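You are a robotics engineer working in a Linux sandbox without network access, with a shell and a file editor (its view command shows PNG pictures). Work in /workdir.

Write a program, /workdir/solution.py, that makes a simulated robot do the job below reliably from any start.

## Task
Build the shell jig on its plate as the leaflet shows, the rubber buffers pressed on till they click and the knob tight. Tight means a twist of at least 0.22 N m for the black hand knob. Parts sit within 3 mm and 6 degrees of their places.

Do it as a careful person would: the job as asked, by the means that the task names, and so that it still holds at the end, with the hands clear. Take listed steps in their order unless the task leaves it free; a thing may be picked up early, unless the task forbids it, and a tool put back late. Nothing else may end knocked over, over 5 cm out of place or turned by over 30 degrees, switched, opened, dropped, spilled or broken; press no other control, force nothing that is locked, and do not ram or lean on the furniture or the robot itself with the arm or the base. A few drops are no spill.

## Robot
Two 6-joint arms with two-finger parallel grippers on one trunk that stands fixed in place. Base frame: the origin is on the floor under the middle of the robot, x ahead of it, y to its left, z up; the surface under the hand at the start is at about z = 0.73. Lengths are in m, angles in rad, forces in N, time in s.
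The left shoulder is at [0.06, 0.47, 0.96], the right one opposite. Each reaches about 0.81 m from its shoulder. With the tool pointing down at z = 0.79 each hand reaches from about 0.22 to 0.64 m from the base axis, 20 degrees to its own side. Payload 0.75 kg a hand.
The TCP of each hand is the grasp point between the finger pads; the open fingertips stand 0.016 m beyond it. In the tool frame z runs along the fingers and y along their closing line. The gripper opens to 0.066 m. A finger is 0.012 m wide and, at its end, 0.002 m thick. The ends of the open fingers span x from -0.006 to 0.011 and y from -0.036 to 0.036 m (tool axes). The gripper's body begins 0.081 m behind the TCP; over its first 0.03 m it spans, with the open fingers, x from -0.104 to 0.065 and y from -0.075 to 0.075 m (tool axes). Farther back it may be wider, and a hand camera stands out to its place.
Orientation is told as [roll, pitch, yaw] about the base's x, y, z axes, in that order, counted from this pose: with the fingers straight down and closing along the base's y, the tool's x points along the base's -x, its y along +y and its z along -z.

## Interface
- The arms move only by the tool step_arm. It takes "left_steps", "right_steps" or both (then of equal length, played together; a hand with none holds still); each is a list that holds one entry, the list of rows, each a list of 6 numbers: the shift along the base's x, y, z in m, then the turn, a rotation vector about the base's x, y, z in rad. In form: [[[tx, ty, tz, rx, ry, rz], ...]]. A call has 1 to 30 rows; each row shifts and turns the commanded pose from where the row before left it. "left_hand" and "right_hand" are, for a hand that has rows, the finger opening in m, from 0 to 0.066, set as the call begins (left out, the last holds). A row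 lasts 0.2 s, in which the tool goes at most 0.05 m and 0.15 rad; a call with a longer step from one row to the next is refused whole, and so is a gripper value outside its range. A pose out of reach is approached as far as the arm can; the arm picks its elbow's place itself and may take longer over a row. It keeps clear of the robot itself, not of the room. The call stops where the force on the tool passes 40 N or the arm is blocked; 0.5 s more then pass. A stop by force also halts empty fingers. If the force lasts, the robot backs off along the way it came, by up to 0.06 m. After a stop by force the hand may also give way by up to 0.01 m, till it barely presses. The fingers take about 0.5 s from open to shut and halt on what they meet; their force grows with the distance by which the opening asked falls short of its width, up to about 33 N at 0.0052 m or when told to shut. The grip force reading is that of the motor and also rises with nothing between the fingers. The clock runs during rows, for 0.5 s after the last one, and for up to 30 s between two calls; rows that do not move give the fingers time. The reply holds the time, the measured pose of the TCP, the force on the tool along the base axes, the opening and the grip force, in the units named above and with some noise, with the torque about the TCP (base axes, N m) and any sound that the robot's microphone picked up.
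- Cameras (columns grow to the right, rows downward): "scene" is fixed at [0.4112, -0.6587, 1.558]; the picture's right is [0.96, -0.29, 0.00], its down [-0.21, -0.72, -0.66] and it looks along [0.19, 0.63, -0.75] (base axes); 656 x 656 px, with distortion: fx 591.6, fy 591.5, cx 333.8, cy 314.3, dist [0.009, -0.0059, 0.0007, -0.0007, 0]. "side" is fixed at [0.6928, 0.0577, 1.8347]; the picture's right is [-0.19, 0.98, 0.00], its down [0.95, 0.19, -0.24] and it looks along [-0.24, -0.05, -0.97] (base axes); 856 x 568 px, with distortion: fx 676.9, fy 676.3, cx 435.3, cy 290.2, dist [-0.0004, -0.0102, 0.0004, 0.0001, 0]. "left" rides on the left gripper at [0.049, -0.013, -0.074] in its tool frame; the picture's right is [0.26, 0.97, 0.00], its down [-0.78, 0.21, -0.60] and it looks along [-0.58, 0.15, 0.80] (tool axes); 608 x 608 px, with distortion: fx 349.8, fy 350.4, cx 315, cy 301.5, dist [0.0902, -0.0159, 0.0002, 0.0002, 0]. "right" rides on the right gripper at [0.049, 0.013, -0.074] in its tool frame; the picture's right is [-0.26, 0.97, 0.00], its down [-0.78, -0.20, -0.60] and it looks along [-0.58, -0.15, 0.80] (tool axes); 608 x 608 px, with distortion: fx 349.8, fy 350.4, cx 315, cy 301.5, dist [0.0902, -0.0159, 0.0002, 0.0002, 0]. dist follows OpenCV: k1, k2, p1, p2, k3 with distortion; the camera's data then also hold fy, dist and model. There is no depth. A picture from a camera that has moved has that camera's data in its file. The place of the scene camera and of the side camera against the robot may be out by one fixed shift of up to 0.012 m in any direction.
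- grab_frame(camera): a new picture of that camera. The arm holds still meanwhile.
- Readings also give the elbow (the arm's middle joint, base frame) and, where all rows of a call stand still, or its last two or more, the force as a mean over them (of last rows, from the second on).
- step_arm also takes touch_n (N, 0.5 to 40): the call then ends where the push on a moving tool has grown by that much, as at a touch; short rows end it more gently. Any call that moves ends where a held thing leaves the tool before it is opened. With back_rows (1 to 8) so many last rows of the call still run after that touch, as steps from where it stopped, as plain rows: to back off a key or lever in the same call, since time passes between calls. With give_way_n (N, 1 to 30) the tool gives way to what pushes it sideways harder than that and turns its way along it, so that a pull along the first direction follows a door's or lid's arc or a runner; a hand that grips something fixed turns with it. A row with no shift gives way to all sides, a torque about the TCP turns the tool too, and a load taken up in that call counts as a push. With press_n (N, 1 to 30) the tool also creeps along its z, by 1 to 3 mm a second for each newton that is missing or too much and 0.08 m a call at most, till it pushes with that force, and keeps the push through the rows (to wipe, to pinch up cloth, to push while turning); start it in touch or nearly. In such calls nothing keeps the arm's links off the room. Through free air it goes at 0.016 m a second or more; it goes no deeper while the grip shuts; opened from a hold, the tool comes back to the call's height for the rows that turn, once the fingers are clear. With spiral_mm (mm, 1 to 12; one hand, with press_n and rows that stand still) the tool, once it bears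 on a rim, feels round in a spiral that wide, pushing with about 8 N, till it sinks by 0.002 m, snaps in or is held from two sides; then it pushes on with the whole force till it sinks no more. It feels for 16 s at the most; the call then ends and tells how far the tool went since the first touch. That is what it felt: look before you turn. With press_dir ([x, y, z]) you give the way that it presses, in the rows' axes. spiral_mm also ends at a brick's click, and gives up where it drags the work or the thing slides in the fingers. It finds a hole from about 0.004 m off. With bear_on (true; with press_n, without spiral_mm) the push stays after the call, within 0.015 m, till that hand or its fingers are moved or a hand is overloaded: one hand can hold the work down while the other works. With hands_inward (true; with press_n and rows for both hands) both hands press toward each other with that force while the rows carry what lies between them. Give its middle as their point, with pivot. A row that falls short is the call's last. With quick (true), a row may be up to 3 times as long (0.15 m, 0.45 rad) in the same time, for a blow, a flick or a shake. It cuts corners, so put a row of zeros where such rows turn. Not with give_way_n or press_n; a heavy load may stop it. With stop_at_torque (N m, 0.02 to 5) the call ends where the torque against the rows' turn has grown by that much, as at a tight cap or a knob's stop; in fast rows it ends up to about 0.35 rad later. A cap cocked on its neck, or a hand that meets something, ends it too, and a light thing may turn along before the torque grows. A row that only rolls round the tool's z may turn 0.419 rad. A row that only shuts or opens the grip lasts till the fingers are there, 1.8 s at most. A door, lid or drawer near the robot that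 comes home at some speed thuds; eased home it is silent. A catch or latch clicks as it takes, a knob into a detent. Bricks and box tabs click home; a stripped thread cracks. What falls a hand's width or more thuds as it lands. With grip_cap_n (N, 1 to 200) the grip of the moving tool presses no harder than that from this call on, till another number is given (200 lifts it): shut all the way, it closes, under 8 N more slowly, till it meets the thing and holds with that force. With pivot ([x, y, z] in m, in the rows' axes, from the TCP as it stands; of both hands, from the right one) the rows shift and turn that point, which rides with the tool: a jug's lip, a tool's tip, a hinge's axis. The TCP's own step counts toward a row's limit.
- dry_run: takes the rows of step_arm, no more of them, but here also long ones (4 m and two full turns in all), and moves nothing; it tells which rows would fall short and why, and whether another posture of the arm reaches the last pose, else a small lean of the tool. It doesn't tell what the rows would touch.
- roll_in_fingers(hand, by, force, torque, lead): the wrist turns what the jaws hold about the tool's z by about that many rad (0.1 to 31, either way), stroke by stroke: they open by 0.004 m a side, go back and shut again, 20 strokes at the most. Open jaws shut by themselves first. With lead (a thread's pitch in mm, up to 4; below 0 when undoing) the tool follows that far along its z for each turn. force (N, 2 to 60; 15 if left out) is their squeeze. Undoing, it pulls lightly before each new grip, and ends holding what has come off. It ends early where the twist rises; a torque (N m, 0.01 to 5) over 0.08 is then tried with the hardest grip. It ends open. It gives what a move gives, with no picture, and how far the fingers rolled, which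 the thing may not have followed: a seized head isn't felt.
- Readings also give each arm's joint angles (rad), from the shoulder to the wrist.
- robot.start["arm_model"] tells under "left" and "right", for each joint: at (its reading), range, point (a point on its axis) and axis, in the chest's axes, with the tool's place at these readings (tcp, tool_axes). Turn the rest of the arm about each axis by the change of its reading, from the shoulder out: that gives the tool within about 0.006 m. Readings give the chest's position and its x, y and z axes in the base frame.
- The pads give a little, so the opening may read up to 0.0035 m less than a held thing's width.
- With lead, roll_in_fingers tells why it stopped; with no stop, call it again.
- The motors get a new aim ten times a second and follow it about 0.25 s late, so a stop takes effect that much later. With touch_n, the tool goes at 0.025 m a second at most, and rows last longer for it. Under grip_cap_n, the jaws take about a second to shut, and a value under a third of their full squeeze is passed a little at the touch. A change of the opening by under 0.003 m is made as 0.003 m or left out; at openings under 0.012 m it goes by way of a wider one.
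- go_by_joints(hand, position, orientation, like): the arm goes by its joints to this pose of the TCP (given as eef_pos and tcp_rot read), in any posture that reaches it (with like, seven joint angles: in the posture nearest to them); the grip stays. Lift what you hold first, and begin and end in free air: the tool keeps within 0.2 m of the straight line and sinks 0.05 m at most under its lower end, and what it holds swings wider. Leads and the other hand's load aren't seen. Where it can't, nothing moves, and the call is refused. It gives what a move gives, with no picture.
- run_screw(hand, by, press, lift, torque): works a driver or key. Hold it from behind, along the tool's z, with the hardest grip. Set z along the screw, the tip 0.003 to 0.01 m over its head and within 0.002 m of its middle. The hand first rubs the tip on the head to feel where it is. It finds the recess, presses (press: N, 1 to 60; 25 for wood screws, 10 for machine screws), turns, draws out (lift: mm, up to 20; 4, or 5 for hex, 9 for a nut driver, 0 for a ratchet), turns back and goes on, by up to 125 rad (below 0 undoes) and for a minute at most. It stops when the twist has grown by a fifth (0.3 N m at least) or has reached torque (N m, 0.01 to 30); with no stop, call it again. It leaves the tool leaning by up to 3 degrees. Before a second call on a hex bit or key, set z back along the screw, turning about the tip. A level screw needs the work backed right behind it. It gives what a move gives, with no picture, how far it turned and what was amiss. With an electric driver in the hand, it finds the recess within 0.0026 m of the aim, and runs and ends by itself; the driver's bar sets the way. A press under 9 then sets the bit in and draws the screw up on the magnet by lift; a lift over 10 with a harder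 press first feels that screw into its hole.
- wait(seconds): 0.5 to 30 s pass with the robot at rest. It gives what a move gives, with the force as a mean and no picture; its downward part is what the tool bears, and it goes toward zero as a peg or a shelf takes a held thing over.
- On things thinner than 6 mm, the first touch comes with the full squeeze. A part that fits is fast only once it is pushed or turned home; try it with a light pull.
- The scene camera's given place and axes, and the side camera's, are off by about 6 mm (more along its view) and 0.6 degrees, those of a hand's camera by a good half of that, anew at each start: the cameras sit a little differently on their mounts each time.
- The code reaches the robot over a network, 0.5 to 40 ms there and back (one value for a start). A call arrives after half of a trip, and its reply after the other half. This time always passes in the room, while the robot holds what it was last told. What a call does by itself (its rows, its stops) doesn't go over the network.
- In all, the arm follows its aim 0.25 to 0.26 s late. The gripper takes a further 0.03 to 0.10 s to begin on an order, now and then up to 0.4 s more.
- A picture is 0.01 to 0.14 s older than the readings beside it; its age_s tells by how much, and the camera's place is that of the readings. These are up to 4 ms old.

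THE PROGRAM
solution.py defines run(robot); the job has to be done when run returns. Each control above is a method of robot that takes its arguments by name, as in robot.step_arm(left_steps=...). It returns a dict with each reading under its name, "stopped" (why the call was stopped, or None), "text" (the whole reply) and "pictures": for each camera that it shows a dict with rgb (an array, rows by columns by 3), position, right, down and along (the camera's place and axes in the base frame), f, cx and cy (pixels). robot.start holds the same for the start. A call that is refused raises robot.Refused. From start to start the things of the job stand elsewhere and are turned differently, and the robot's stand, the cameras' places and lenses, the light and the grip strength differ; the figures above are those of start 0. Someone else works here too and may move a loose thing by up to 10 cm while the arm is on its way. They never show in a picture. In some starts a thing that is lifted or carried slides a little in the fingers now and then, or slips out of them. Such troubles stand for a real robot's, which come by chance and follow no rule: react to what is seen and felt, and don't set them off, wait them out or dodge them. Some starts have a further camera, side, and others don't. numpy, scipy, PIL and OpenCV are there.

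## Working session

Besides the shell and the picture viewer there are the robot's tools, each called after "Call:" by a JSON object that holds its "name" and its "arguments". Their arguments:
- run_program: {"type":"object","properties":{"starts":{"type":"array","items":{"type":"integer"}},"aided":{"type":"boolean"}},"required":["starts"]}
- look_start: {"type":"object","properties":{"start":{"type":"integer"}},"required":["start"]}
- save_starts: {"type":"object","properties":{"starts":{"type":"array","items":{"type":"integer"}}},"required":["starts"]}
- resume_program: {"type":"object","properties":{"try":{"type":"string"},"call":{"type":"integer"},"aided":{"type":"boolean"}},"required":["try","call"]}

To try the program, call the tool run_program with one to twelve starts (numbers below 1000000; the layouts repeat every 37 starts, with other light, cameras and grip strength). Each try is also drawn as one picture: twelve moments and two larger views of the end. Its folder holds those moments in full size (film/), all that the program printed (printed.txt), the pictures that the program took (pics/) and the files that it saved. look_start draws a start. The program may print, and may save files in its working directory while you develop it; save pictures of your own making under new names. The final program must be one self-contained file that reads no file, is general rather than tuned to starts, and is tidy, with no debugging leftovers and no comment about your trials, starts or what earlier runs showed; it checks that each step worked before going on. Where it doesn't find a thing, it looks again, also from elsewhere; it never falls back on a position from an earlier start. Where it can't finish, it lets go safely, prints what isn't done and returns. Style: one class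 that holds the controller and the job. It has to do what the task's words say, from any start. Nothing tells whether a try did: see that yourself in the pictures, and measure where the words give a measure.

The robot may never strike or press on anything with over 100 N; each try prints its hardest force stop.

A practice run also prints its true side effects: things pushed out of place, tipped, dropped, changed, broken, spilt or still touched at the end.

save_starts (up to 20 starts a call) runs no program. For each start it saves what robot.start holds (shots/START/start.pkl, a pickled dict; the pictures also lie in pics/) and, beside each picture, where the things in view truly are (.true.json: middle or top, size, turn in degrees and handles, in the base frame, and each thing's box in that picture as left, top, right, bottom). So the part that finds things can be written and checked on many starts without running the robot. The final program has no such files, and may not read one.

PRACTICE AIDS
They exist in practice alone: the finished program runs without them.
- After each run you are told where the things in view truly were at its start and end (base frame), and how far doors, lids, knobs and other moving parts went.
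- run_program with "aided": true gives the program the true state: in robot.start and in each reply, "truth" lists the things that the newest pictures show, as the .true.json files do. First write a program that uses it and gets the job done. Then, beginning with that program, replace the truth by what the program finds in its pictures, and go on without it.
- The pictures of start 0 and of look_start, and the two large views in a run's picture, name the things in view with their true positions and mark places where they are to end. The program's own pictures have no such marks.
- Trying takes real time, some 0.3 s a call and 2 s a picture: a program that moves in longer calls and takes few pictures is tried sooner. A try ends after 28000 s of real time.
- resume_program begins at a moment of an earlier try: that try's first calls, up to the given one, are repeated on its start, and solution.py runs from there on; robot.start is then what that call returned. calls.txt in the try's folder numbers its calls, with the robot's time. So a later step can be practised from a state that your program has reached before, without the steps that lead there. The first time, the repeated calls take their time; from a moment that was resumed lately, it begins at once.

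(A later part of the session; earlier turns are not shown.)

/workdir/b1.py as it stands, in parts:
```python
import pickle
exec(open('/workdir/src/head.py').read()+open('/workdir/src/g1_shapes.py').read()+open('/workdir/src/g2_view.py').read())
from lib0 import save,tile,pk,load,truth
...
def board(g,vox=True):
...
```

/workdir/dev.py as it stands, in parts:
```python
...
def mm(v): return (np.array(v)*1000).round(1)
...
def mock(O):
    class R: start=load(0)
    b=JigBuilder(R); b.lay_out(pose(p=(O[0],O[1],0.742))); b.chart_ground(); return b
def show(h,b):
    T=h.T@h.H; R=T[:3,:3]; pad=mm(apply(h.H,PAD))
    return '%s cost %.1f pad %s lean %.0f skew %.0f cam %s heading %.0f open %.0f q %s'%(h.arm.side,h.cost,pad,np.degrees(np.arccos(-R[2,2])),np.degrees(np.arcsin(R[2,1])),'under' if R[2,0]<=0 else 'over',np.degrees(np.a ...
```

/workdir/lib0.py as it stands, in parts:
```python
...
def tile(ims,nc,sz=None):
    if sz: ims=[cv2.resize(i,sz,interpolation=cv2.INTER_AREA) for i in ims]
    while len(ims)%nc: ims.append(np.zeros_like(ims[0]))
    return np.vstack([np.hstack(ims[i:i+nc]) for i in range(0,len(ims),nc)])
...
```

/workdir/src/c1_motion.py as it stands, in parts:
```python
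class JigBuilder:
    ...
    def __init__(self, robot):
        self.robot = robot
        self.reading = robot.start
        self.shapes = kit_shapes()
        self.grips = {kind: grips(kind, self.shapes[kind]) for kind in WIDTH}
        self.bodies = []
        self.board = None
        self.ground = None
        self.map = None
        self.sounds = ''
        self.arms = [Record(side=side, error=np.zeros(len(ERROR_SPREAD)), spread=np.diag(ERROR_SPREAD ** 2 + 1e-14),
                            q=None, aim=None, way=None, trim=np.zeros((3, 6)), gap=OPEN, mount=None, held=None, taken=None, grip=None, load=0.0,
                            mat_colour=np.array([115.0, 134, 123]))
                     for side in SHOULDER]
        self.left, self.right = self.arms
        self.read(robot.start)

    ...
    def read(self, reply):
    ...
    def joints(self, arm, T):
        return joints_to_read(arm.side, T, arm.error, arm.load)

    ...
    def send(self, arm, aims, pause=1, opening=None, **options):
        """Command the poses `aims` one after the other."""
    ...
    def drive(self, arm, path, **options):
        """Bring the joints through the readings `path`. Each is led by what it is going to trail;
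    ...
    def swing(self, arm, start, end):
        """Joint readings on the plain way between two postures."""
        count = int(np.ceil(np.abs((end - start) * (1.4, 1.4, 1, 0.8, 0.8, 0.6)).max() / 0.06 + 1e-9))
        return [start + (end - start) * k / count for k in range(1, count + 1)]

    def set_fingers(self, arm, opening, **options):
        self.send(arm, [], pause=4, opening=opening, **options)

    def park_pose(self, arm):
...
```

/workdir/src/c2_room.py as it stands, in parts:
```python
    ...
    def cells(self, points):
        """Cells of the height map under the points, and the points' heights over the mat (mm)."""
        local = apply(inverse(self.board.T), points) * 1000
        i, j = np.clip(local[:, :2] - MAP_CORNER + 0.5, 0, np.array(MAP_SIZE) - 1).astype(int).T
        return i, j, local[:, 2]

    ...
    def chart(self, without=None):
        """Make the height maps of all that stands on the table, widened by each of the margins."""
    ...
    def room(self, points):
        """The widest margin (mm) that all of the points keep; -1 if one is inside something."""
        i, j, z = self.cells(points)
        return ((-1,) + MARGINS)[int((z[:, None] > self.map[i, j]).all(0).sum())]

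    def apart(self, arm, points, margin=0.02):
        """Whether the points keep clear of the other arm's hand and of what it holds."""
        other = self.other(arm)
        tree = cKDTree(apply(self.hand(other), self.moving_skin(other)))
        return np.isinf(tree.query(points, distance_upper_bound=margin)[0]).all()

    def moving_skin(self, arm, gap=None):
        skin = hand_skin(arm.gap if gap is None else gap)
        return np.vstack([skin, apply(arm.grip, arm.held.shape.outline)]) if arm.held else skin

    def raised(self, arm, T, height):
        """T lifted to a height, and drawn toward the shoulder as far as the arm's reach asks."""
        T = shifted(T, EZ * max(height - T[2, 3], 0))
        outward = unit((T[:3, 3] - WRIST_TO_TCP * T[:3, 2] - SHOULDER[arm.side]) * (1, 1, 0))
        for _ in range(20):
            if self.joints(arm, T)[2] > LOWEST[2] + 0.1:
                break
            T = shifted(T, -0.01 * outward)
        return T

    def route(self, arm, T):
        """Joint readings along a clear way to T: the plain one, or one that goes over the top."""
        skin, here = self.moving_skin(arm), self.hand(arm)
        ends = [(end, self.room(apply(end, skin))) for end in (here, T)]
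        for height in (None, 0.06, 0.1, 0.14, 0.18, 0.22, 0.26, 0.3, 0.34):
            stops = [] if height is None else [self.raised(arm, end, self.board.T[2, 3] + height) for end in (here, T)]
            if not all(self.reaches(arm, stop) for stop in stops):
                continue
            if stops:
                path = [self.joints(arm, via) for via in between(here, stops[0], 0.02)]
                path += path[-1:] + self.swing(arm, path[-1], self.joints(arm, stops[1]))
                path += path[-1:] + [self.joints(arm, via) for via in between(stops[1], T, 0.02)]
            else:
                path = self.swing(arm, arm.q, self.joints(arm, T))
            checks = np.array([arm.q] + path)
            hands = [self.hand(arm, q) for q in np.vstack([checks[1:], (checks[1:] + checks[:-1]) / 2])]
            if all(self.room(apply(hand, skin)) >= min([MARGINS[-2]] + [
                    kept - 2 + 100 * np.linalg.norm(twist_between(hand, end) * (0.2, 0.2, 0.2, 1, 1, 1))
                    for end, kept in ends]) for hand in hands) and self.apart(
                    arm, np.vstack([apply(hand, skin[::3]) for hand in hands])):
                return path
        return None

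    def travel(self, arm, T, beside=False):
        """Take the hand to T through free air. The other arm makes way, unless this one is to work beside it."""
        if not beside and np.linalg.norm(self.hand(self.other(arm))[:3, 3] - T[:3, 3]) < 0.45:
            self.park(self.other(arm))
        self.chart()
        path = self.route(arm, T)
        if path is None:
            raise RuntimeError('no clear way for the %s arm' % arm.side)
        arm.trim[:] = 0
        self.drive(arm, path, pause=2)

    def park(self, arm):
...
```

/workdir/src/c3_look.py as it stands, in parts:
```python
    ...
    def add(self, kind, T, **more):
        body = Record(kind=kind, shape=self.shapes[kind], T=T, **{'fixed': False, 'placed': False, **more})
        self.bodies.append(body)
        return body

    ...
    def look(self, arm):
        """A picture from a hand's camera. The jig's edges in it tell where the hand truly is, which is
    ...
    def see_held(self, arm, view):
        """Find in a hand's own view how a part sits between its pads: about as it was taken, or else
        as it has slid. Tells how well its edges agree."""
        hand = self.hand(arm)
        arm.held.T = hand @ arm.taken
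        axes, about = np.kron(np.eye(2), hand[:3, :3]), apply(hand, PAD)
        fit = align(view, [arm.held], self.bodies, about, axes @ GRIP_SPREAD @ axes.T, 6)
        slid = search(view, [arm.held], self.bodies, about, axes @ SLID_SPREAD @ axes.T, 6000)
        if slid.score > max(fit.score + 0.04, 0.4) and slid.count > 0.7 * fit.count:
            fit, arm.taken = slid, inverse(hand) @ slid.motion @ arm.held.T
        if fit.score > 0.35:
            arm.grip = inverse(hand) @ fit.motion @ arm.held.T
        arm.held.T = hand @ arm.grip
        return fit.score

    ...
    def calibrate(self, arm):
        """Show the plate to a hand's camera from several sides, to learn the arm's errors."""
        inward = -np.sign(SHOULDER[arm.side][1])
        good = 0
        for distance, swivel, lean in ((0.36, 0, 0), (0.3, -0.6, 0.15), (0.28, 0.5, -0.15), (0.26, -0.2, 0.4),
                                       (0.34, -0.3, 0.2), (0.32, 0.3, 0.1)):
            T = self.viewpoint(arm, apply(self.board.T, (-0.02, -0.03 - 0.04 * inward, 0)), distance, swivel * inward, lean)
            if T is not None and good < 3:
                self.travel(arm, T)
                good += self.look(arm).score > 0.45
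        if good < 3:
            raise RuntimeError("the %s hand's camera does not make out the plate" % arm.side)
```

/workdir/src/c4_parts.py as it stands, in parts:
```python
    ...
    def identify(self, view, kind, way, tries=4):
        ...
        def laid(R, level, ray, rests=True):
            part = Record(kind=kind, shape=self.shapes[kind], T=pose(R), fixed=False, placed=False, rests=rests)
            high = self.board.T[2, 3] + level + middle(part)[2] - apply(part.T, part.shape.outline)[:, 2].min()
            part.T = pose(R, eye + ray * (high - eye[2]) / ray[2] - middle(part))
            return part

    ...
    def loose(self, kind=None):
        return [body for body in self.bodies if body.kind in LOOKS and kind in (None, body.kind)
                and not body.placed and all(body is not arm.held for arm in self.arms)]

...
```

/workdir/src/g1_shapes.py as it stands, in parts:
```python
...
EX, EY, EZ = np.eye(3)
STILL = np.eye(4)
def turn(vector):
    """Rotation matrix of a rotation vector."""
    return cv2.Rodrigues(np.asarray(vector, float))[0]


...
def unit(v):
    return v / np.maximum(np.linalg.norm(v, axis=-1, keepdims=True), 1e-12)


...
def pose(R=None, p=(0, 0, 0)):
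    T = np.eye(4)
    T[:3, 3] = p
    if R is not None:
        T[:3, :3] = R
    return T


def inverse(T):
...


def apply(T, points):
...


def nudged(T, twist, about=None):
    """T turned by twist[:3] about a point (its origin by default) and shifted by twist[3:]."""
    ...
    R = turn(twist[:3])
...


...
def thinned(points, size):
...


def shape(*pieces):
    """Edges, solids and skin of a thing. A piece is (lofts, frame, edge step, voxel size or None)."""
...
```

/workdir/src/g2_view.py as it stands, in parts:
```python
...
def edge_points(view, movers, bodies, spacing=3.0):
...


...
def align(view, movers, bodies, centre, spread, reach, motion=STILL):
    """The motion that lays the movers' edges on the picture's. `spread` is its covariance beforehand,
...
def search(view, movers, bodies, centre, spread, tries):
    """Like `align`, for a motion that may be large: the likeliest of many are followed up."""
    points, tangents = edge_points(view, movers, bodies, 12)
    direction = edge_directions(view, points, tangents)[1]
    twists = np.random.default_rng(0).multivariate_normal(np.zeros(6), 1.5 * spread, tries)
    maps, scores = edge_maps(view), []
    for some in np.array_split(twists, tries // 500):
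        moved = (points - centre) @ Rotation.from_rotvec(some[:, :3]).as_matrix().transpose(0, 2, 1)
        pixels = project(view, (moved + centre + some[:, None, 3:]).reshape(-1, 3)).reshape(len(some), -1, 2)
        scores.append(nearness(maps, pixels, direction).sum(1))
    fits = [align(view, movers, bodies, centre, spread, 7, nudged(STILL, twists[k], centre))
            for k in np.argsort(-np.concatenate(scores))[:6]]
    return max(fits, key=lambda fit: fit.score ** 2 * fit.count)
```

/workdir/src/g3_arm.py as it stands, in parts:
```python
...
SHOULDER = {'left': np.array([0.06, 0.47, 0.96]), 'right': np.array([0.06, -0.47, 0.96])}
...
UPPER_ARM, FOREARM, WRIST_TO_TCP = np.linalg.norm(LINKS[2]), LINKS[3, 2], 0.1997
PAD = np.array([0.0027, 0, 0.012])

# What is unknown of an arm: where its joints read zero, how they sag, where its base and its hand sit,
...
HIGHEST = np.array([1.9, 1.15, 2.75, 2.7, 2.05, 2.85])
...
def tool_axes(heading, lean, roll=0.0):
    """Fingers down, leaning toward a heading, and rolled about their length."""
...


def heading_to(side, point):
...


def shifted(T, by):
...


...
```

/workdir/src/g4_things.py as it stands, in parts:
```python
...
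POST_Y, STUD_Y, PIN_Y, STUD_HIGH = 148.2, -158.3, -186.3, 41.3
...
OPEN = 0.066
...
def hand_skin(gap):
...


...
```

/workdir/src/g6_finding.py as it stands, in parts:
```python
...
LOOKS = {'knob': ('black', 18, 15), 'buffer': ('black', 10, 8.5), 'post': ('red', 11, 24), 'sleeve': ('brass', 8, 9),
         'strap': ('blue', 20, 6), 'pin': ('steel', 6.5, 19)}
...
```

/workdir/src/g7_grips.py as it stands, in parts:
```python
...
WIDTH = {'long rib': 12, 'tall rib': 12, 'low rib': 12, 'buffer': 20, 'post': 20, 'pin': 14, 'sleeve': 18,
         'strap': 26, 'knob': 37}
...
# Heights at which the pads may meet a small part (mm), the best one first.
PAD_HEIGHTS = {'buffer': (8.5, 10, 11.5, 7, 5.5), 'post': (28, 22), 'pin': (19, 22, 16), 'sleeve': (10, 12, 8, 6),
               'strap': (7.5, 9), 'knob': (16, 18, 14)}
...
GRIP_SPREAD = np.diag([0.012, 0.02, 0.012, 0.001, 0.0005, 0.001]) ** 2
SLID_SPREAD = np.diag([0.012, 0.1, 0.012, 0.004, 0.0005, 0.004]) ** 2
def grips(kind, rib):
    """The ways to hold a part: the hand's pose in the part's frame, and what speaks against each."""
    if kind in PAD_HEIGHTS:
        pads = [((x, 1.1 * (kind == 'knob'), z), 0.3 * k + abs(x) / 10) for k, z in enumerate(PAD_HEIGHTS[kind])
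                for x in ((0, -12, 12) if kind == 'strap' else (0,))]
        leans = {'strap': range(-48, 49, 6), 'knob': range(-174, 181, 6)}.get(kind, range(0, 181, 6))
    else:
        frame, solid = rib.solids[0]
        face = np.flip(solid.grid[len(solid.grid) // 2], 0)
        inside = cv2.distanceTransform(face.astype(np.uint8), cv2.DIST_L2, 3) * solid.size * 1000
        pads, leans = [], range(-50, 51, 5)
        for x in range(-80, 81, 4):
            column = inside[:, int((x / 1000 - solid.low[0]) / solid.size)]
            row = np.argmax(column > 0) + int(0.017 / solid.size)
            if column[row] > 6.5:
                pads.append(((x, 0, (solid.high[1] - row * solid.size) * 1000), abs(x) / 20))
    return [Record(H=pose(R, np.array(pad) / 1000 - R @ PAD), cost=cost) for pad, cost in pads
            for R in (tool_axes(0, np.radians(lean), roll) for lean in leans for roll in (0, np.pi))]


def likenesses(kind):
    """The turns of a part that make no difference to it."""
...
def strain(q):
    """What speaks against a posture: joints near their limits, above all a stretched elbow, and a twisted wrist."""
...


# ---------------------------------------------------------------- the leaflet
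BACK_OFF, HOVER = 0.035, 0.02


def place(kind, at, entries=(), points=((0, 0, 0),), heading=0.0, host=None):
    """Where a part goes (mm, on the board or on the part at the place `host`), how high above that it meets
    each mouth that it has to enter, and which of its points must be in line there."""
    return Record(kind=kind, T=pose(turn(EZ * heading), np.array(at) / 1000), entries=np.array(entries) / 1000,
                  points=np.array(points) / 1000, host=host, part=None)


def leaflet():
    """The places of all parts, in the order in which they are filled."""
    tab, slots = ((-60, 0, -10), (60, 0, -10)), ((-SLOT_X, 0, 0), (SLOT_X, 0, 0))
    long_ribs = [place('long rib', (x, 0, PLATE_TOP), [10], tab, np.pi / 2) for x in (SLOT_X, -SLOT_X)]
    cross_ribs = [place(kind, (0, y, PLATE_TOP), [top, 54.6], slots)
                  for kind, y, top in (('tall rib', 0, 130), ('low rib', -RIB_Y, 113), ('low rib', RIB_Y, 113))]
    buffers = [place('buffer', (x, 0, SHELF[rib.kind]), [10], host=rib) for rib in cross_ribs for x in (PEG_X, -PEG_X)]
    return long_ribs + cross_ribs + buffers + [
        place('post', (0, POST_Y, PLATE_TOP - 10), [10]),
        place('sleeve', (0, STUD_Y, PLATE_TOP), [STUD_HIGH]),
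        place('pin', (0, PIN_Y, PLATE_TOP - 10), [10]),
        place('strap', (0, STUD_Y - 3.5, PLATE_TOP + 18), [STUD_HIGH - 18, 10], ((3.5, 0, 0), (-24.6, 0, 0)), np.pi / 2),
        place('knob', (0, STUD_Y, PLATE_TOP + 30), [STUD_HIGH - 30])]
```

```bash
cd /workdir && python3 - <<'E'
import re
def sub(f,a,b,n=1):
    s=open(f).read(); assert a in s,(f,a); open(f,'w').write(s.replace(a,b,n))
# ---- room
sub('src/c2_room.py','''            T = shifted(T, -0.01 * outward)
        return T
''','''            T = shifted(T, -0.01 * outward)
        q = self.joints(arm, T)
        q[4] = min(q[4], HIGHEST[4] - 0.05)
        return self.hand(arm, q)
''')
sub('src/c2_room.py','''"""T lifted to a height, and drawn toward the shoulder as far as the arm's reach asks."""''','''"""T lifted to a height, drawn toward the shoulder and tipped as far as the joints' ranges ask."""''')
sub('src/c2_room.py','''    def route(self, arm, T):
        """Joint readings along a clear way to T: the plain one, or one that goes over the top."""
        skin, here = self.moving_skin(arm), self.hand(arm)
''','''    def route(self, arm, here, T):
        """Joint readings along a clear way between two poses: the plain one, or one that goes over the top."""
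        skin, start = self.moving_skin(arm), self.joints(arm, here)
''')
sub('src/c2_room.py',"path = self.swing(arm, arm.q, self.joints(arm, T))","path = self.swing(arm, start, self.joints(arm, T))")
sub('src/c2_room.py',"checks = np.array([arm.q] + path)","checks = np.array([start] + path)")
sub('src/c2_room.py','''        path = self.route(arm, T)
        if path is None:
            raise RuntimeError('no clear way for the %s arm' % arm.side)
        arm.trim[:] = 0
        self.drive(arm, path, pause=2)
''','''        here, heading = self.hand(arm), heading_to(arm.side, T[:3, 3])
        detour = pose(tool_axes(heading, 0.4), SHOULDER[arm.side] + turn(EZ * heading) @ (0.42, 0, 0.1))
        for stops in ((here, T), (here, detour, T)):
            legs = [self.route(arm, *ends) for ends in zip(stops, stops[1:])]
            if None not in legs:
                arm.trim[:] = 0
                return self.drive(arm, sum(legs, []), pause=2)
        raise RuntimeError('no clear way for the %s arm' % arm.side)
''')
sub('src/c2_room.py','''        count''' if False else '''    def apart(self, arm, points, margin=0.02):''','''    def free(self, hands, points):
        """For many poses of a hand at once, whether these points of it are outside of everything."""
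        i, j, z = self.cells((points @ hands[:, :3, :3].transpose(0, 2, 1) + hands[:, None, :3, 3]).reshape(-1, 3))
        return (z > self.map[i, j, 0]).reshape(len(hands), len(points)).all(1)

    def apart(self, arm, points, margin=0.02):''')
sub('src/c1_motion.py',"(1.4, 1.4, 1, 0.8, 0.8, 0.6)).max() / 0.06 + 1e-9))","(1.4, 1.4, 1, 0.8, 0.8, 0.6)).max() / 0.06 + 1e-9))")
# ---- view helper
s=open('src/g2_view.py').read().rstrip('\n')+'''


def find_again(view, body, bodies, centre, usual, unusual):
    """The motion of a body within its usual spread, unless one within the unusual spread fits clearly better."""
    near = align(view, [body], bodies, centre, usual, 6)
    far = search(view, [body], bodies, centre, unusual, 6000)
    if far.score > max(near.score + 0.04, 0.4) and far.count > 0.7 * near.count:
        return far, True
    return near, False


'''
open('src/g2_view.py','w').write(s)
sub('src/g2_view.py','''    points, tangents = edge_points(view, movers, bodies, 12)
''','''    points, tangents = edge_points(view, movers, bodies, 12 if len(movers) > 1 else 6)
    if len(points) < 4:
        return Record(motion=STILL, spread=spread, score=0.0, count=0)
''')
sub('src/c3_look.py','''        fit = align(view, [arm.held], self.bodies, about, axes @ GRIP_SPREAD @ axes.T, 6)
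        slid = search(view, [arm.held], self.bodies, about, axes @ SLID_SPREAD @ axes.T, 6000)
        if slid.score > max(fit.score + 0.04, 0.4) and slid.count > 0.7 * fit.count:
            fit, arm.taken = slid, inverse(hand) @ slid.motion @ arm.held.T
        if fit.score > 0.35:
            arm.grip = inverse(hand) @ fit.motion @ arm.held.T
''','''        fit, slid = find_again(view, arm.held, self.bodies, about, axes @ GRIP_SPREAD @ axes.T, axes @ SLID_SPREAD @ axes.T)
        if fit.score > 0.35:
            arm.grip = inverse(hand) @ fit.motion @ arm.held.T
        if slid:
            arm.taken = arm.grip
''')
sub('src/c4_parts.py','''                self.travel(arm, T)
                view = self.look(arm)
''','''                self.travel(arm, T)
                self.set_fingers(arm, OPEN)
                view = self.look(arm)
''')
sub('src/c1_motion.py','''        self.send(arm, [], pause=4, opening=opening, **options)
''','''        if opening != arm.opening:
            arm.opening = opening
            self.send(arm, [], pause=4, opening=opening, **options)
''')
sub('src/c1_motion.py','''                            q=None, aim=None, way=None, trim=np.zeros((3, 6)), gap=OPEN, mount=None, held=None, taken=None, grip=None, load=0.0,
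                            mat_colour=np.array([115.0, 134, 123]))''','''                            q=None, aim=None, way=None, trim=np.zeros((3, 6)), opening=OPEN, gap=OPEN, mount=None,
                            held=None, source=None, taken=None, grip=None, load=0.0,
                            mat_colour=np.array([115.0, 134, 123]))''')
sub('src/c1_motion.py',"        self.sounds = ''\n","        self.sounds = ''\n        self.places = leaflet()\n")
sub('src/c3_look.py',"**{'fixed': False, 'placed': False, **more})","**{'fixed': False, 'placed': False, 'rests': True, **more})")
sub('src/g7_grips.py',"PAD_HEIGHTS = {'buffer': (8.5, 10, 11.5, 7, 5.5)","PAD_HEIGHTS = {'buffer': (8.5, 10, 11.5, 7, 13)")
sub('src/g7_grips.py',".get(kind, range(0, 181, 6))",".get(kind, [15, 21, 27, *range(0, 181, 6)])")
sub('src/g7_grips.py',"[STUD_HIGH - 18, 10], ((3.5","[STUD_HIGH - 18], ((3.5")
sub('src/g7_grips.py','''BACK_OFF, HOVER = 0.035, 0.02
''','''BACK_OFF, HOVER = 0.035, 0.02
# By how much the fingers may be opened wider than a part (mm), and what speaks against that and against a tight margin.
SPARES = {12: 0, 7: 1, 4: 2.5}
CRAMPED = {-1: np.inf, 0: np.inf, 1: 4, 2: 1.8, 3: 0.7}
# What a stop on the mat is worth in such terms, and where on the board no part should be left while the jig grows.
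STOP_COST = 4
BUILDING_SITE = (-105, 240, -150, 200)
''')
E
cat > src/c5_plan.py <<'E'
    # ------------------------------------------------------------ choosing grips
    def holds(self, part, T, rise, only=None, skews=(0,)):
        """For each arm and grip, the easiest way to hold a part that stands at T, and `rise` above that.
        Part and hand may be tipped sideways by one of the skews."""
        kind, found = part.kind, {}
        self.chart(without=part)
        skins = {spare: hand_skin((WIDTH[kind] + spare) / 1000) for spare in SPARES}
        sparse = thinned(skins[min(SPARES)], 0.012)
        upright = [T @ like for like in likenesses(kind)]
        ways = np.array([nudged(way, np.r_[unit(np.cross(way[:3, 1], EZ)) * skew, 0, 0, 0])
                         for way in upright for skew in skews])
        skewed = np.tile(np.abs(skews), len(upright))
        for arm, (k, grip) in product(self.arms, enumerate(self.grips[kind])):
            if only is not None and (arm.side, k) not in only:
                continue
            hands = ways @ grip.H
            wrists = hands[:, :3, 3] - WRIST_TO_TCP * hands[:, :3, 2] - SHOULDER[arm.side]
            far = np.maximum(np.linalg.norm(wrists, axis=1), np.linalg.norm(wrists + rise * EZ, axis=1))
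            usable = np.nonzero((hands[:, 2, 2] < -0.55) & (np.abs(hands[:, 2, 1]) < 0.45) & (far < 0.63))[0]
            if not len(usable):
                continue
            plain = grip.cost + 2 * (1 + hands[:, 2, 2]) + 4 * np.abs(hands[:, 2, 1]) + 10 * skewed
            rough = plain + 20 * np.maximum(far - 0.58, 0) + 0.4 * (unit(wrists[:, :2]) * hands[:, :2, 0]).sum(1)
            best = Record(cost=np.inf)
            for n in sorted(usable[self.free(hands[usable], sparse)], key=lambda n: rough[n]):
                hand, cost = hands[n], plain[n]
                if cost + 0.5 < best.cost:
                    cost += max(strain(self.joints(arm, shifted(hand, up * EZ))) for up in (0, rise))
                    for spare, narrow in SPARES.items():
                        if cost + narrow < best.cost:
                            total = cost + narrow + CRAMPED.get(self.room(apply(hand, skins[spare])), 0)
                            if total < best.cost and self.room(apply(hand, skins[spare] - BACK_OFF * EZ)) > 0:
                                best = Record(cost=total, arm=arm, H=grip.H, T=ways[n], skew=skewed[n],
                                              upright=upright[n // len(skews)], opening=(WIDTH[kind] + spare) / 1000)
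            if best.cost < np.inf:
                found[arm.side, k] = best
        return found

    def target(self, place):
        return (place.host.part if place.host else self.board).T @ place.T

    def holds_at(self, part, place):
        """The ways to bring a part to a place. A peg that the arms reach only with a skewed hand gets its
        buffer just set on."""
        T = self.target(place)
        found = self.holds(part, T, place.entries[0] + 0.01 if len(place.entries) else HOVER)
        if place.kind == 'buffer' and place.host and min((hold.cost for hold in found.values()), default=np.inf) > 6:
            steep = {(side, k) for side in SHOULDER for k, grip in enumerate(self.grips['buffer'])
                     if 0.82 < -grip.H[2, 2] < 0.98}
            skewed = self.holds(part, shifted(T, 0.007 * EZ), 0.01, steep, np.radians(np.arange(-27, 28, 3)))
            found = {**found, **{key: Record(**{**vars(hold), 'cost': hold.cost + 1, 'perch': True})
                                 for key, hold in skewed.items() if key not in found or hold.cost + 1 < found[key].cost}}
        return found

    def free_spots(self, part):
        """Two free spots on the mat (mm): one that both arms reach, and one where an arm can turn the part over."""
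        spots = np.array([(x, y, 0) for x in range(-140, 61, 20) for y in range(-380, 181, 10) if x < -130 or y < -235])
        at = apply(self.board.T, spots / 1000)
        others = [apply(body.T, body.shape.outline) for body in self.loose() if body is not part] + [at[:1] + EZ]
        crowded = 8 * np.maximum(0.06 + 0.025 * (part.kind == 'strap') - cKDTree(np.vstack(others)).query(at)[0], 0)
        far = np.array([np.linalg.norm((at - shoulder)[:, :2], axis=1) for shoulder in SHOULDER.values()])
        return spots[np.argmin(far.max(0) + crowded)], spots[np.argmin(np.abs(far.min(0) - 0.38) + 2 * crowded)]

    def stops(self, part, lying):
        """Places on the mat where a part can be put down, to be taken anew."""
        shared, roomy = self.free_spots(part)
        if not lying:
            return [place(part.kind, spot, heading=heading) for spot in (shared, roomy)
                    for heading in (np.arange(6) * np.pi / 3 if part.kind == 'strap' else [0])]
        stops = [place(part.kind, roomy) for _ in range(8 * (part.kind != 'strap'))]
        for k, stop in enumerate(stops):
            R = turn(EZ * k * np.pi / 4) @ turn(EY * np.pi / 2)
            stop.T = pose(R, roomy / 1000 + (WIDTH[part.kind] / 2 * EZ - LOOKS[part.kind][2] * R[:, 2]) / 1000)
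            stop.points = np.array([LOOKS[part.kind][2] * EZ]) / 1000
        return stops

    def next_move(self, part, goals):
        """The first move on the easiest way to one of the places `goals`: the hold to take the part by,
        the place to put it, and the hold there."""
        def easiest(holds, nodes):
            return min(((node.rest + holds[key].cost + node.holds[key].cost + part.shunned.get(key, 0), key, node)
                        for node in nodes for key in holds.keys() & node.holds.keys()),
                       key=lambda link: link[0], default=(np.inf, None, None))

        here = self.holds(part, part.T, 0.04)
        nodes = [Record(place=goal, holds=holds, rest=0.0) for goal, holds in goals]
        least = min((hold.cost for node in nodes for hold in node.holds.values()), default=np.inf)
        for lying in (False, True) if here and least < np.inf and part.kind in LOOKS else ():
            if easiest(here, nodes)[0] < least + (4 if lying else 2) * STOP_COST + 2:
                break
            more = [Record(place=stop, holds=self.holds_at(part, stop), rest=np.inf) for stop in self.stops(part, lying)]
            nodes += more
            for node in more + more:
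                node.rest = easiest(node.holds, nodes)[0] + STOP_COST
        cost, key, node = easiest(here, nodes)
        if cost == np.inf:
            raise RuntimeError('there is no way to get at the %s' % part.kind)
        part.shunned[key] = part.shunned.get(key, 0) + 1
        return here[key], node.place, node.holds[key]

    def fingertip_pose(self, part, spot):
        """The easiest way for an arm to set its shut fingertips on a spot of a part: arm, hand pose, point of touch."""
        self.chart(without=part)
        skin, best = hand_skin(0), Record(cost=np.inf)
        for arm, aside, lean, roll in product(self.arms, np.radians(range(-60, 61, 10)), np.radians(range(0, 46, 5)),
                                              np.radians((0, -45, 45, -90, 90))):
            R = tool_axes(heading_to(arm.side, spot) + aside, lean, roll)
            tip = TIP + TIP_SIZE * np.clip(-4 * R[2], -1, 1)
            T = pose(R, spot - R @ tip)
            cost = 4 * lean ** 2 + abs(aside) + strain(self.joints(arm, shifted(T, HOVER * EZ)))
            if cost < best.cost:
                cost += 2 * CRAMPED.get(self.room(apply(T, skin) - 0.003 * EZ), 0)
            if cost < best.cost:
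                best = Record(cost=cost, arm=arm, T=T, tip=tip)
        if best.cost == np.inf:
            raise RuntimeError('no finger gets onto the %s' % part.kind)
        return best.arm, best.T, best.tip

E
python3 - <<'E'
def sub(f,a,b,n=1):
    s=open(f).read(); assert a in s,(f,a); open(f,'w').write(s.replace(a,b,n))
sub('/workdir/src/g3_arm.py',"PAD = np.array([0.0027, 0, 0.012])\n","PAD, TIP, TIP_SIZE = np.array([(2.7, 0, 12), (2.7, 0, 17), (5, 1.75, 0)]) / 1000\n")
sub('/workdir/src/c5_plan.py',"skew=skewed[n],\n","perch=False,\n")
sub('/workdir/src/c3_look.py',"'rests': True, **more})","'rests': True, 'shunned': {}, **more})")
sub('/workdir/src/c4_parts.py',"fixed=False, placed=False, rests=rests)","fixed=False, placed=False, rests=rests, shunned={})")
E
cat > t.py <<'E'
from dev import *
for O in ((0.52,0.03),(0.52,0.08),(0.52,0.13),(0.47,0.03),(0.47,0.13),(0.42,0.13)):
    b=mock(O); print(O)
    for k,pl in zip((3,4,1,0,2),b.places):
        pl.part=b.bodies[1+k]; pl.part.T=b.target(pl); pl.part.placed=True
    for pl in b.places[5:]:
        part=b.add(pl.kind,pose(p=(0.4,-0.3,0.742))); t=time.time()
        H=b.holds_at(part,pl); h=min(H.values(),key=lambda h:h.cost,default=None)
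        print('  ',pl.kind,mm(apply(inverse(b.board.T),b.target(pl)[:3,3]))[:2],'%.1fs'%(time.time()-t),len(H),h and (show(h,b),h.perch))
        part.T=b.target(pl); part.placed=True
        if h and h.perch:
            t=time.time(); a,T,tip=b.fingertip_pose(part,apply(part.T,0.017*EZ)); print('       poke',a.side,np.degrees(np.arccos(-T[2,2])).round(),b.joints(a,T).round(2),'%.1fs'%(time.time()-t))
E
python3 t.py | cut -c1-190
```

```text
(0.52, 0.03)
   buffer [56.  0.] 7.2s 67 ('left cost 8.3 pad [ 0.  0. 13.] lean 31 skew -9 cam under heading -5 open 32 q [-0.75  0.93  0.77  0.2   0.93 -0.7 ]', True)
       poke left 35.0 [-0.66  0.87  0.89 -0.18  0.79 -0.48] 1.1s
   buffer [-56.   0.] 3.7s 212 ('left cost 1.7 pad [0.  0.  8.5] lean 27 skew 0 cam under heading -20 open 32 q [-0.91  0.68  1.25  0.33  0.83 -0.74]', False)
   buffer [ 56. -62.] 5.1s 43 ('right cost 9.9 pad [ 0.  0. 10.] lean 27 skew 21 cam under heading -17 open 32 q [ 0.7   0.97  0.75 -0.02  0.94  0.95]', True)
       poke right 45.0 [0.53 0.97 0.86 0.77 0.9  0.33] 0.8s
   buffer [-56. -62.] 3.1s 215 ('right cost 1.7 pad [0.  0.  8.5] lean 24 skew 0 cam under heading 20 open 32 q [ 0.9   0.73  1.22 -0.29  0.85  0.7 ]', False)
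   buffer [56. 62.] 8.6s 56 ('left cost 6.8 pad [0.  0.  8.5] lean 19 skew -12 cam under heading 13 open 32 q [-0.64  0.93  0.81  0.06  1.08 -0.87]', True)
       poke left 25.0 [-0.6   0.85  0.95 -0.11  0.91 -0.53] 1.1s
   buffer [-56.  62.] 3.3s 176 ('left cost 1.3 pad [0.  0.  8.5] lean 18 skew 0 cam under heading -20 open 32 q [-0.8   0.63  1.38  0.18  0.85 -0.55]', False)
   post [  0.  148.2] 1.7s 52 ('left cost 1.1 pad [ 0.  0. 28.] lean 18 skew 0 cam under heading -30 open 32 q [-0.57  0.7   1.5   0.02  0.63 -0.06]', False)
   sleeve [   0.  -158.3] 6.7s 166 ('right cost 1.2 pad [ 0.  0. 10.] lean 21 skew 0 cam under heading 40 open 30 q [ 0.63  0.77  1.4   0.04  0.61 -0.1 ]', False)
   pin [   0.  -186.3] 5.2s 122 ('right cost 1.3 pad [ 0.  0. 19.] lean 18 skew 0 cam under heading 50 open 26 q [ 0.56  0.76  1.42  0.15  0.68 -0.41]', False)
   strap [   0.  -161.8] 0.4s 118 ('right cost 1.8 pad [0.  0.  7.5] lean 18 skew 0 cam under heading 90 open 38 q [ 0.54  0.85  1.16  0.32  0.99 -1.19]', False)
   knob [   0.  -158.3] 0.8s 114 ('right cost 1.2 pad [ 0.   1.1 16. ] lean 24 skew -0 cam under heading 36 open 49 q [ 0.64  0.68  1.45 -0.01  0.59  0.02]', False)
(0.52, 0.08)
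   buffer [56.  0.] 10.9s 61 ('left cost 5.7 pad [ 0.   0.  11.5] lean 27 skew 0 cam under heading -0 open 32 q [-0.75  0.93  0.74  0.35  1.13 -0.84]', True)
       poke left 25.0 [-0.64  0.85  0.87 -0.    0.98 -0.78] 2.1s
   buffer [-56.   0.] 4.0s 184 ('left cost 1.4 pad [0.  0.  8.5] lean 21 skew 0 cam under heading -20 open 32 q [-0.83  0.6   1.37  0.22  0.86 -0.6 ]', False)
   buffer [ 56. -62.] 4.0s 10 ('right cost 14.3 pad [ 0.  0. 13.] lean 36 skew 24 cam under heading -12 open 32 q [ 0.77  1.03  0.67 -0.07  0.82  0.9 ]', True)
       poke right 45.0 [0.62 1.06 0.7  0.63 0.82 0.61] 1.1s
   buffer [-56. -62.] 4.1s 225 ('left cost 1.8 pad [0.  0.  8.5] lean 27 skew 0 cam under heading -20 open 32 q [-0.93  0.75  1.21  0.35  0.81 -0.77]', False)
   buffer [56. 62.] 1.1s 14 ('left cost 5.1 pad [ 0.  0. 10.] lean 12 skew 0 cam under heading 10 open 32 q [-0.61  0.99  0.68  0.15  1.33 -0.81]', False)
   buffer [-56.  62.] 3.2s 134 ('left cost 1.2 pad [0.  0.  8.5] lean 15 skew 0 cam under heading -20 open 32 q [-0.72  0.55  1.52  0.13  0.84 -0.44]', False)
   post [  0.  148.2] 1.5s 52 ('left cost 1.2 pad [ 0.  0. 28.] lean 12 skew 0 cam under heading -50 open 32 q [-0.45  0.69  1.5  -0.12  0.77  0.5 ]', False)
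   sleeve [   0.  -158.3] 5.1s 150 ('right cost 1.3 pad [ 0.  0. 10.] lean 24 skew 0 cam under heading 40 open 30 q [ 0.71  0.84  1.27 -0.01  0.61  0.01]', False)
   pin [   0.  -186.3] 3.7s 122 ('right cost 1.4 pad [ 0.  0. 19.] lean 21 skew 0 cam under heading 50 open 26 q [ 0.64  0.82  1.31  0.13  0.66 -0.32]', False)
   strap [   0.  -161.8] 0.4s 92 ('right cost 2.5 pad [0.  0.  7.5] lean 30 skew 0 cam under heading 90 open 38 q [ 0.55  0.9   1.13  0.57  0.9  -1.33]', False)
   knob [   0.  -158.3] 0.8s 105 ('right cost 1.4 pad [ 0.   1.1 16. ] lean 24 skew -0 cam under heading 36 open 49 q [ 0.72  0.78  1.26 -0.06  0.69  0.12]', False)
(0.52, 0.13)
   buffer [56.  0.] 1.8s 35 ('left cost 3.2 pad [0.  0.  8.5] lean 18 skew 0 cam under heading -0 open 32 q [-0.64  0.88  0.83  0.2   1.18 -0.7 ]', False)
   buffer [-56.   0.] 4.6s 160 ('left cost 1.2 pad [0.  0.  8.5] lean 15 skew 0 cam under heading -20 open 32 q [-0.74  0.54  1.45  0.12  0.91 -0.45]', False)
   buffer [ 56. -62.] 4.3s 27 ('left cost 6.4 pad [ 0.  0. 10.] lean 21 skew -3 cam under heading -19 open 32 q [-0.68  0.98  0.69  0.08  1.1  -0.37]', True)
       poke left 25.0 [-0.6   0.95  0.75 -0.2   1.04 -0.31] 1.1s
   buffer [-56. -62.] 3.6s 200 ('left cost 1.5 pad [0.  0.  8.5] lean 21 skew 0 cam under heading -20 open 32 q [-0.84  0.66  1.34  0.23  0.83 -0.62]', False)
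   buffer [56. 62.] 1.1s 34 ('left cost 2.7 pad [0.  0.  8.5] lean 6 skew 0 cam under heading 10 open 32 q [-0.52  0.92  0.81  0.07  1.33 -0.7 ]', False)
   buffer [-56.  62.] 2.6s 130 ('left cost 1.0 pad [0.  0.  8.5] lean 6 skew 0 cam under heading -20 open 32 q [-0.61  0.54  1.51  0.03  0.99 -0.28]', False)
   post [  0.  148.2] 1.4s 52 ('left cost 1.2 pad [ 0.  0. 28.] lean 6 skew 0 cam under heading -60 open 32 q [-0.37  0.68  1.49 -0.08  0.89  0.73]', False)
   sleeve [   0.  -158.3] 3.4s 118 ('right cost 2.1 pad [ 0.  0. 10.] lean 27 skew 0 cam under heading 40 open 30 q [ 0.78  0.93  1.11 -0.06  0.64  0.12]', False)
   pin [   0.  -186.3] 3.3s 98 ('right cost 1.8 pad [ 0.  0. 19.] lean 27 skew 0 cam under heading 50 open 26 q [ 0.71  0.87  1.23  0.14  0.58 -0.26]', False)
   strap [   0.  -161.8] 0.3s 64 ('right cost 3.4 pad [0.  0.  7.5] lean 36 skew 0 cam under heading 90 open 38 q [ 0.6   0.99  1.    0.67  0.89 -1.33]', False)
   knob [   0.  -158.3] 0.5s 57 ('right cost 1.6 pad [ 0.   1.1 16. ] lean 30 skew -0 cam under heading 36 open 49 q [ 0.79  0.84  1.17 -0.14  0.62  0.25]', False)
(0.47, 0.03)
   buffer [56.  0.] 16.3s 127 ('left cost 5.7 pad [0.  0.  8.5] lean 21 skew -3 cam under heading -9 open 32 q [-0.81  0.93  0.73  0.19  1.16 -0.69]', True)
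       poke left 20.0 [-0.73  0.93  0.71 -0.07  1.17 -0.57] 1.2s
   buffer [-56.   0.] 5.6s 240 ('left cost 1.5 pad [0.  0.  8.5] lean 21 skew 0 cam under heading -20 open 32 q [-0.97  0.63  1.32  0.27  0.91 -0.75]', False)
   buffer [ 56. -62.] 14.0s 70 ('right cost 7.0 pad [0.  0.  8.5] lean 19 skew 12 cam under heading -13 open 32 q [ 0.78  0.93  0.79 -0.11  1.1   1.02]', True)
       poke right 25.0 [0.75 0.84 0.97 0.   0.89 0.78] 1.1s
   buffer [-56. -62.] 5.0s 243 ('right cost 1.5 pad [0.  0.  8.5] lean 18 skew 0 cam under heading 20 open 32 q [ 0.95  0.68  1.3  -0.22  0.92  0.72]', False)
   buffer [56. 62.] 1.3s 24 ('left cost 4.1 pad [ 0.  0. 10.] lean 12 skew 0 cam under heading 10 open 32 q [-0.74  0.94  0.78  0.17  1.3  -0.95]', False)
   buffer [-56.  62.] 4.0s 205 ('left cost 1.2 pad [0.  0.  8.5] lean 12 skew 0 cam under heading -20 open 32 q [-0.86  0.58  1.46  0.13  0.93 -0.58]', False)
   post [  0.  148.2] 1.9s 52 ('left cost 1.1 pad [ 0.  0. 28.] lean 12 skew 0 cam under heading -50 open 32 q [-0.6   0.64  1.59 -0.09  0.71  0.34]', False)
   sleeve [   0.  -158.3] 7.0s 166 ('right cost 1.0 pad [ 0.  0. 10.] lean 15 skew 0 cam under heading 40 open 30 q [ 0.69  0.71  1.5   0.    0.67 -0.  ]', False)
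   pin [   0.  -186.3] 5.9s 122 ('right cost 1.1 pad [ 0.  0. 19.] lean 12 skew 0 cam under heading 60 open 26 q [ 0.62  0.69  1.52  0.13  0.74 -0.51]', False)
   strap [   0.  -161.8] 0.4s 119 ('right cost 1.5 pad [0.  0.  7.5] lean 6 skew 0 cam under heading 90 open 38 q [ 0.66  0.78  1.27  0.1   1.03 -0.96]', False)
   knob [   0.  -158.3] 0.8s 114 ('right cost 1.0 pad [ 0.   1.1 16. ] lean 18 skew -0 cam under heading 36 open 49 q [ 0.7   0.61  1.55 -0.04  0.67  0.1 ]', False)
(0.47, 0.13)
   buffer [56.  0.] 2.3s 55 ('left cost 1.7 pad [0.  0.  8.5] lean 15 skew 0 cam under heading -0 open 32 q [-0.69  0.74  1.09  0.18  1.11 -0.75]', False)
   buffer [-56.   0.] 4.1s 170 ('left cost 1.1 pad [0.  0.  8.5] lean 12 skew 0 cam under heading -20 open 32 q [-0.8   0.46  1.58  0.11  0.92 -0.51]', False)
   buffer [ 56. -62.] 0.7s 18 ('left cost 4.2 pad [ 0.  0. 10.] lean 12 skew 0 cam under heading -20 open 32 q [-0.74  0.96  0.74  0.08  1.25 -0.41]', False)
   buffer [-56. -62.] 3.5s 225 ('left cost 1.3 pad [0.  0.  8.5] lean 18 skew 0 cam under heading -20 open 32 q [-0.91  0.58  1.46  0.22  0.84 -0.69]', False)
   buffer [56. 62.] 2.5s 90 ('left cost 1.5 pad [0.  0.  8.5] lean 6 skew 0 cam under heading 10 open 32 q [-0.56  0.73  1.17  0.08  1.17 -0.76]', False)
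   buffer [-56.  62.] 2.6s 130 ('left cost 1.1 pad [0.  0.  8.5] lean 0 skew 0 cam under heading -10 open 32 q [-0.66  0.48  1.61  0.    1.05 -0.49]', False)
   post [  0.  148.2] 1.5s 52 ('left cost 1.3 pad [ 0.  0. 28.] lean 6 skew 0 cam under heading -60 open 32 q [-0.41  0.56  1.72 -0.09  0.77  0.7 ]', False)
   sleeve [   0.  -158.3] 5.6s 198 ('right cost 1.3 pad [ 0.  0. 10.] lean 24 skew 0 cam under heading 50 open 30 q [ 0.81  0.84  1.28  0.04  0.61 -0.09]', False)
   pin [   0.  -186.3] 6.0s 132 ('right cost 1.2 pad [ 0.  0. 19.] lean 21 skew 0 cam under heading 50 open 26 q [ 0.78  0.8   1.34  0.06  0.64 -0.13]', False)
   strap [   0.  -161.8] 0.9s 96 ('right cost 2.1 pad [0.  0.  7.5] lean 30 skew 0 cam under heading 90 open 38 q [ 0.68  0.86  1.21  0.57  0.81 -1.23]', False)
   knob [   0.  -158.3] 0.9s 146 ('right cost 1.4 pad [ 0.   1.1 16. ] lean 24 skew -0 cam under heading 36 open 49 q [ 0.85  0.78  1.26 -0.14  0.7   0.31]', False)
(0.42, 0.13)
   buffer [56.  0.] 3.0s 120 ('left cost 1.4 pad [0.  0.  8.5] lean 6 skew 0 cam under heading -10 open 32 q [-0.7   0.67  1.19  0.06  1.19 -0.55]', False)
   buffer [-56.   0.] 4.6s 191 ('left cost 1.2 pad [0.  0.  8.5] lean 0 skew 0 cam under heading -0 open 32 q [-0.84  0.46  1.55  0.    1.12 -0.84]', False)
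   buffer [ 56. -62.] 1.8s 54 ('left cost 2.1 pad [0.  0.  8.5] lean 6 skew 0 cam under heading -10 open 32 q [-0.79  0.87  0.89  0.06  1.29 -0.63]', False)
   buffer [-56. -62.] 5.0s 240 ('left cost 1.3 pad [0.  0.  8.5] lean 12 skew 0 cam under heading -10 open 32 q [-0.98  0.55  1.5   0.19  0.95 -0.91]', False)
   buffer [56. 62.] 2.9s 113 ('left cost 1.3 pad [0.  0.  8.5] lean 0 skew 0 cam under heading -0 open 32 q [-0.59  0.64  1.33  0.    1.17 -0.59]', False)
   buffer [-56.  62.] 3.3s 130 ('left cost 1.2 pad [0.  0.  8.5] lean 0 skew 0 cam under heading -10 open 32 q [-0.74  0.38  1.79  0.    0.98 -0.56]', False)
   post [  0.  148.2] 2.0s 52 ('left cost 1.4 pad [ 0.  0. 28.] lean 15 skew 0 cam over heading 30 open 32 q [-0.38  0.59  1.71 -0.24  1.03 -0.76]', False)
   sleeve [   0.  -158.3] 11.9s 265 ('right cost 1.1 pad [ 0.  0. 10.] lean 21 skew 0 cam under heading 50 open 30 q [ 0.89  0.76  1.42 -0.01  0.6   0.02]', False)
   pin [   0.  -186.3] 6.5s 153 ('right cost 1.1 pad [ 0.  0. 19.] lean 18 skew 0 cam under heading 50 open 26 q [ 0.85  0.73  1.48  0.01  0.62 -0.03]', False)
   strap [   0.  -161.8] 0.4s 117 ('right cost 1.6 pad [0.  0.  7.5] lean 18 skew 0 cam under heading 90 open 38 q [ 0.81  0.8   1.27  0.28  0.87 -0.93]', False)
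   knob [   0.  -158.3] 1.7s 180 ('right cost 1.3 pad [ 0.   1.1 16. ] lean 18 skew -0 cam under heading 36 open 49 q [ 0.92  0.73  1.33 -0.12  0.79  0.36]', False)
```

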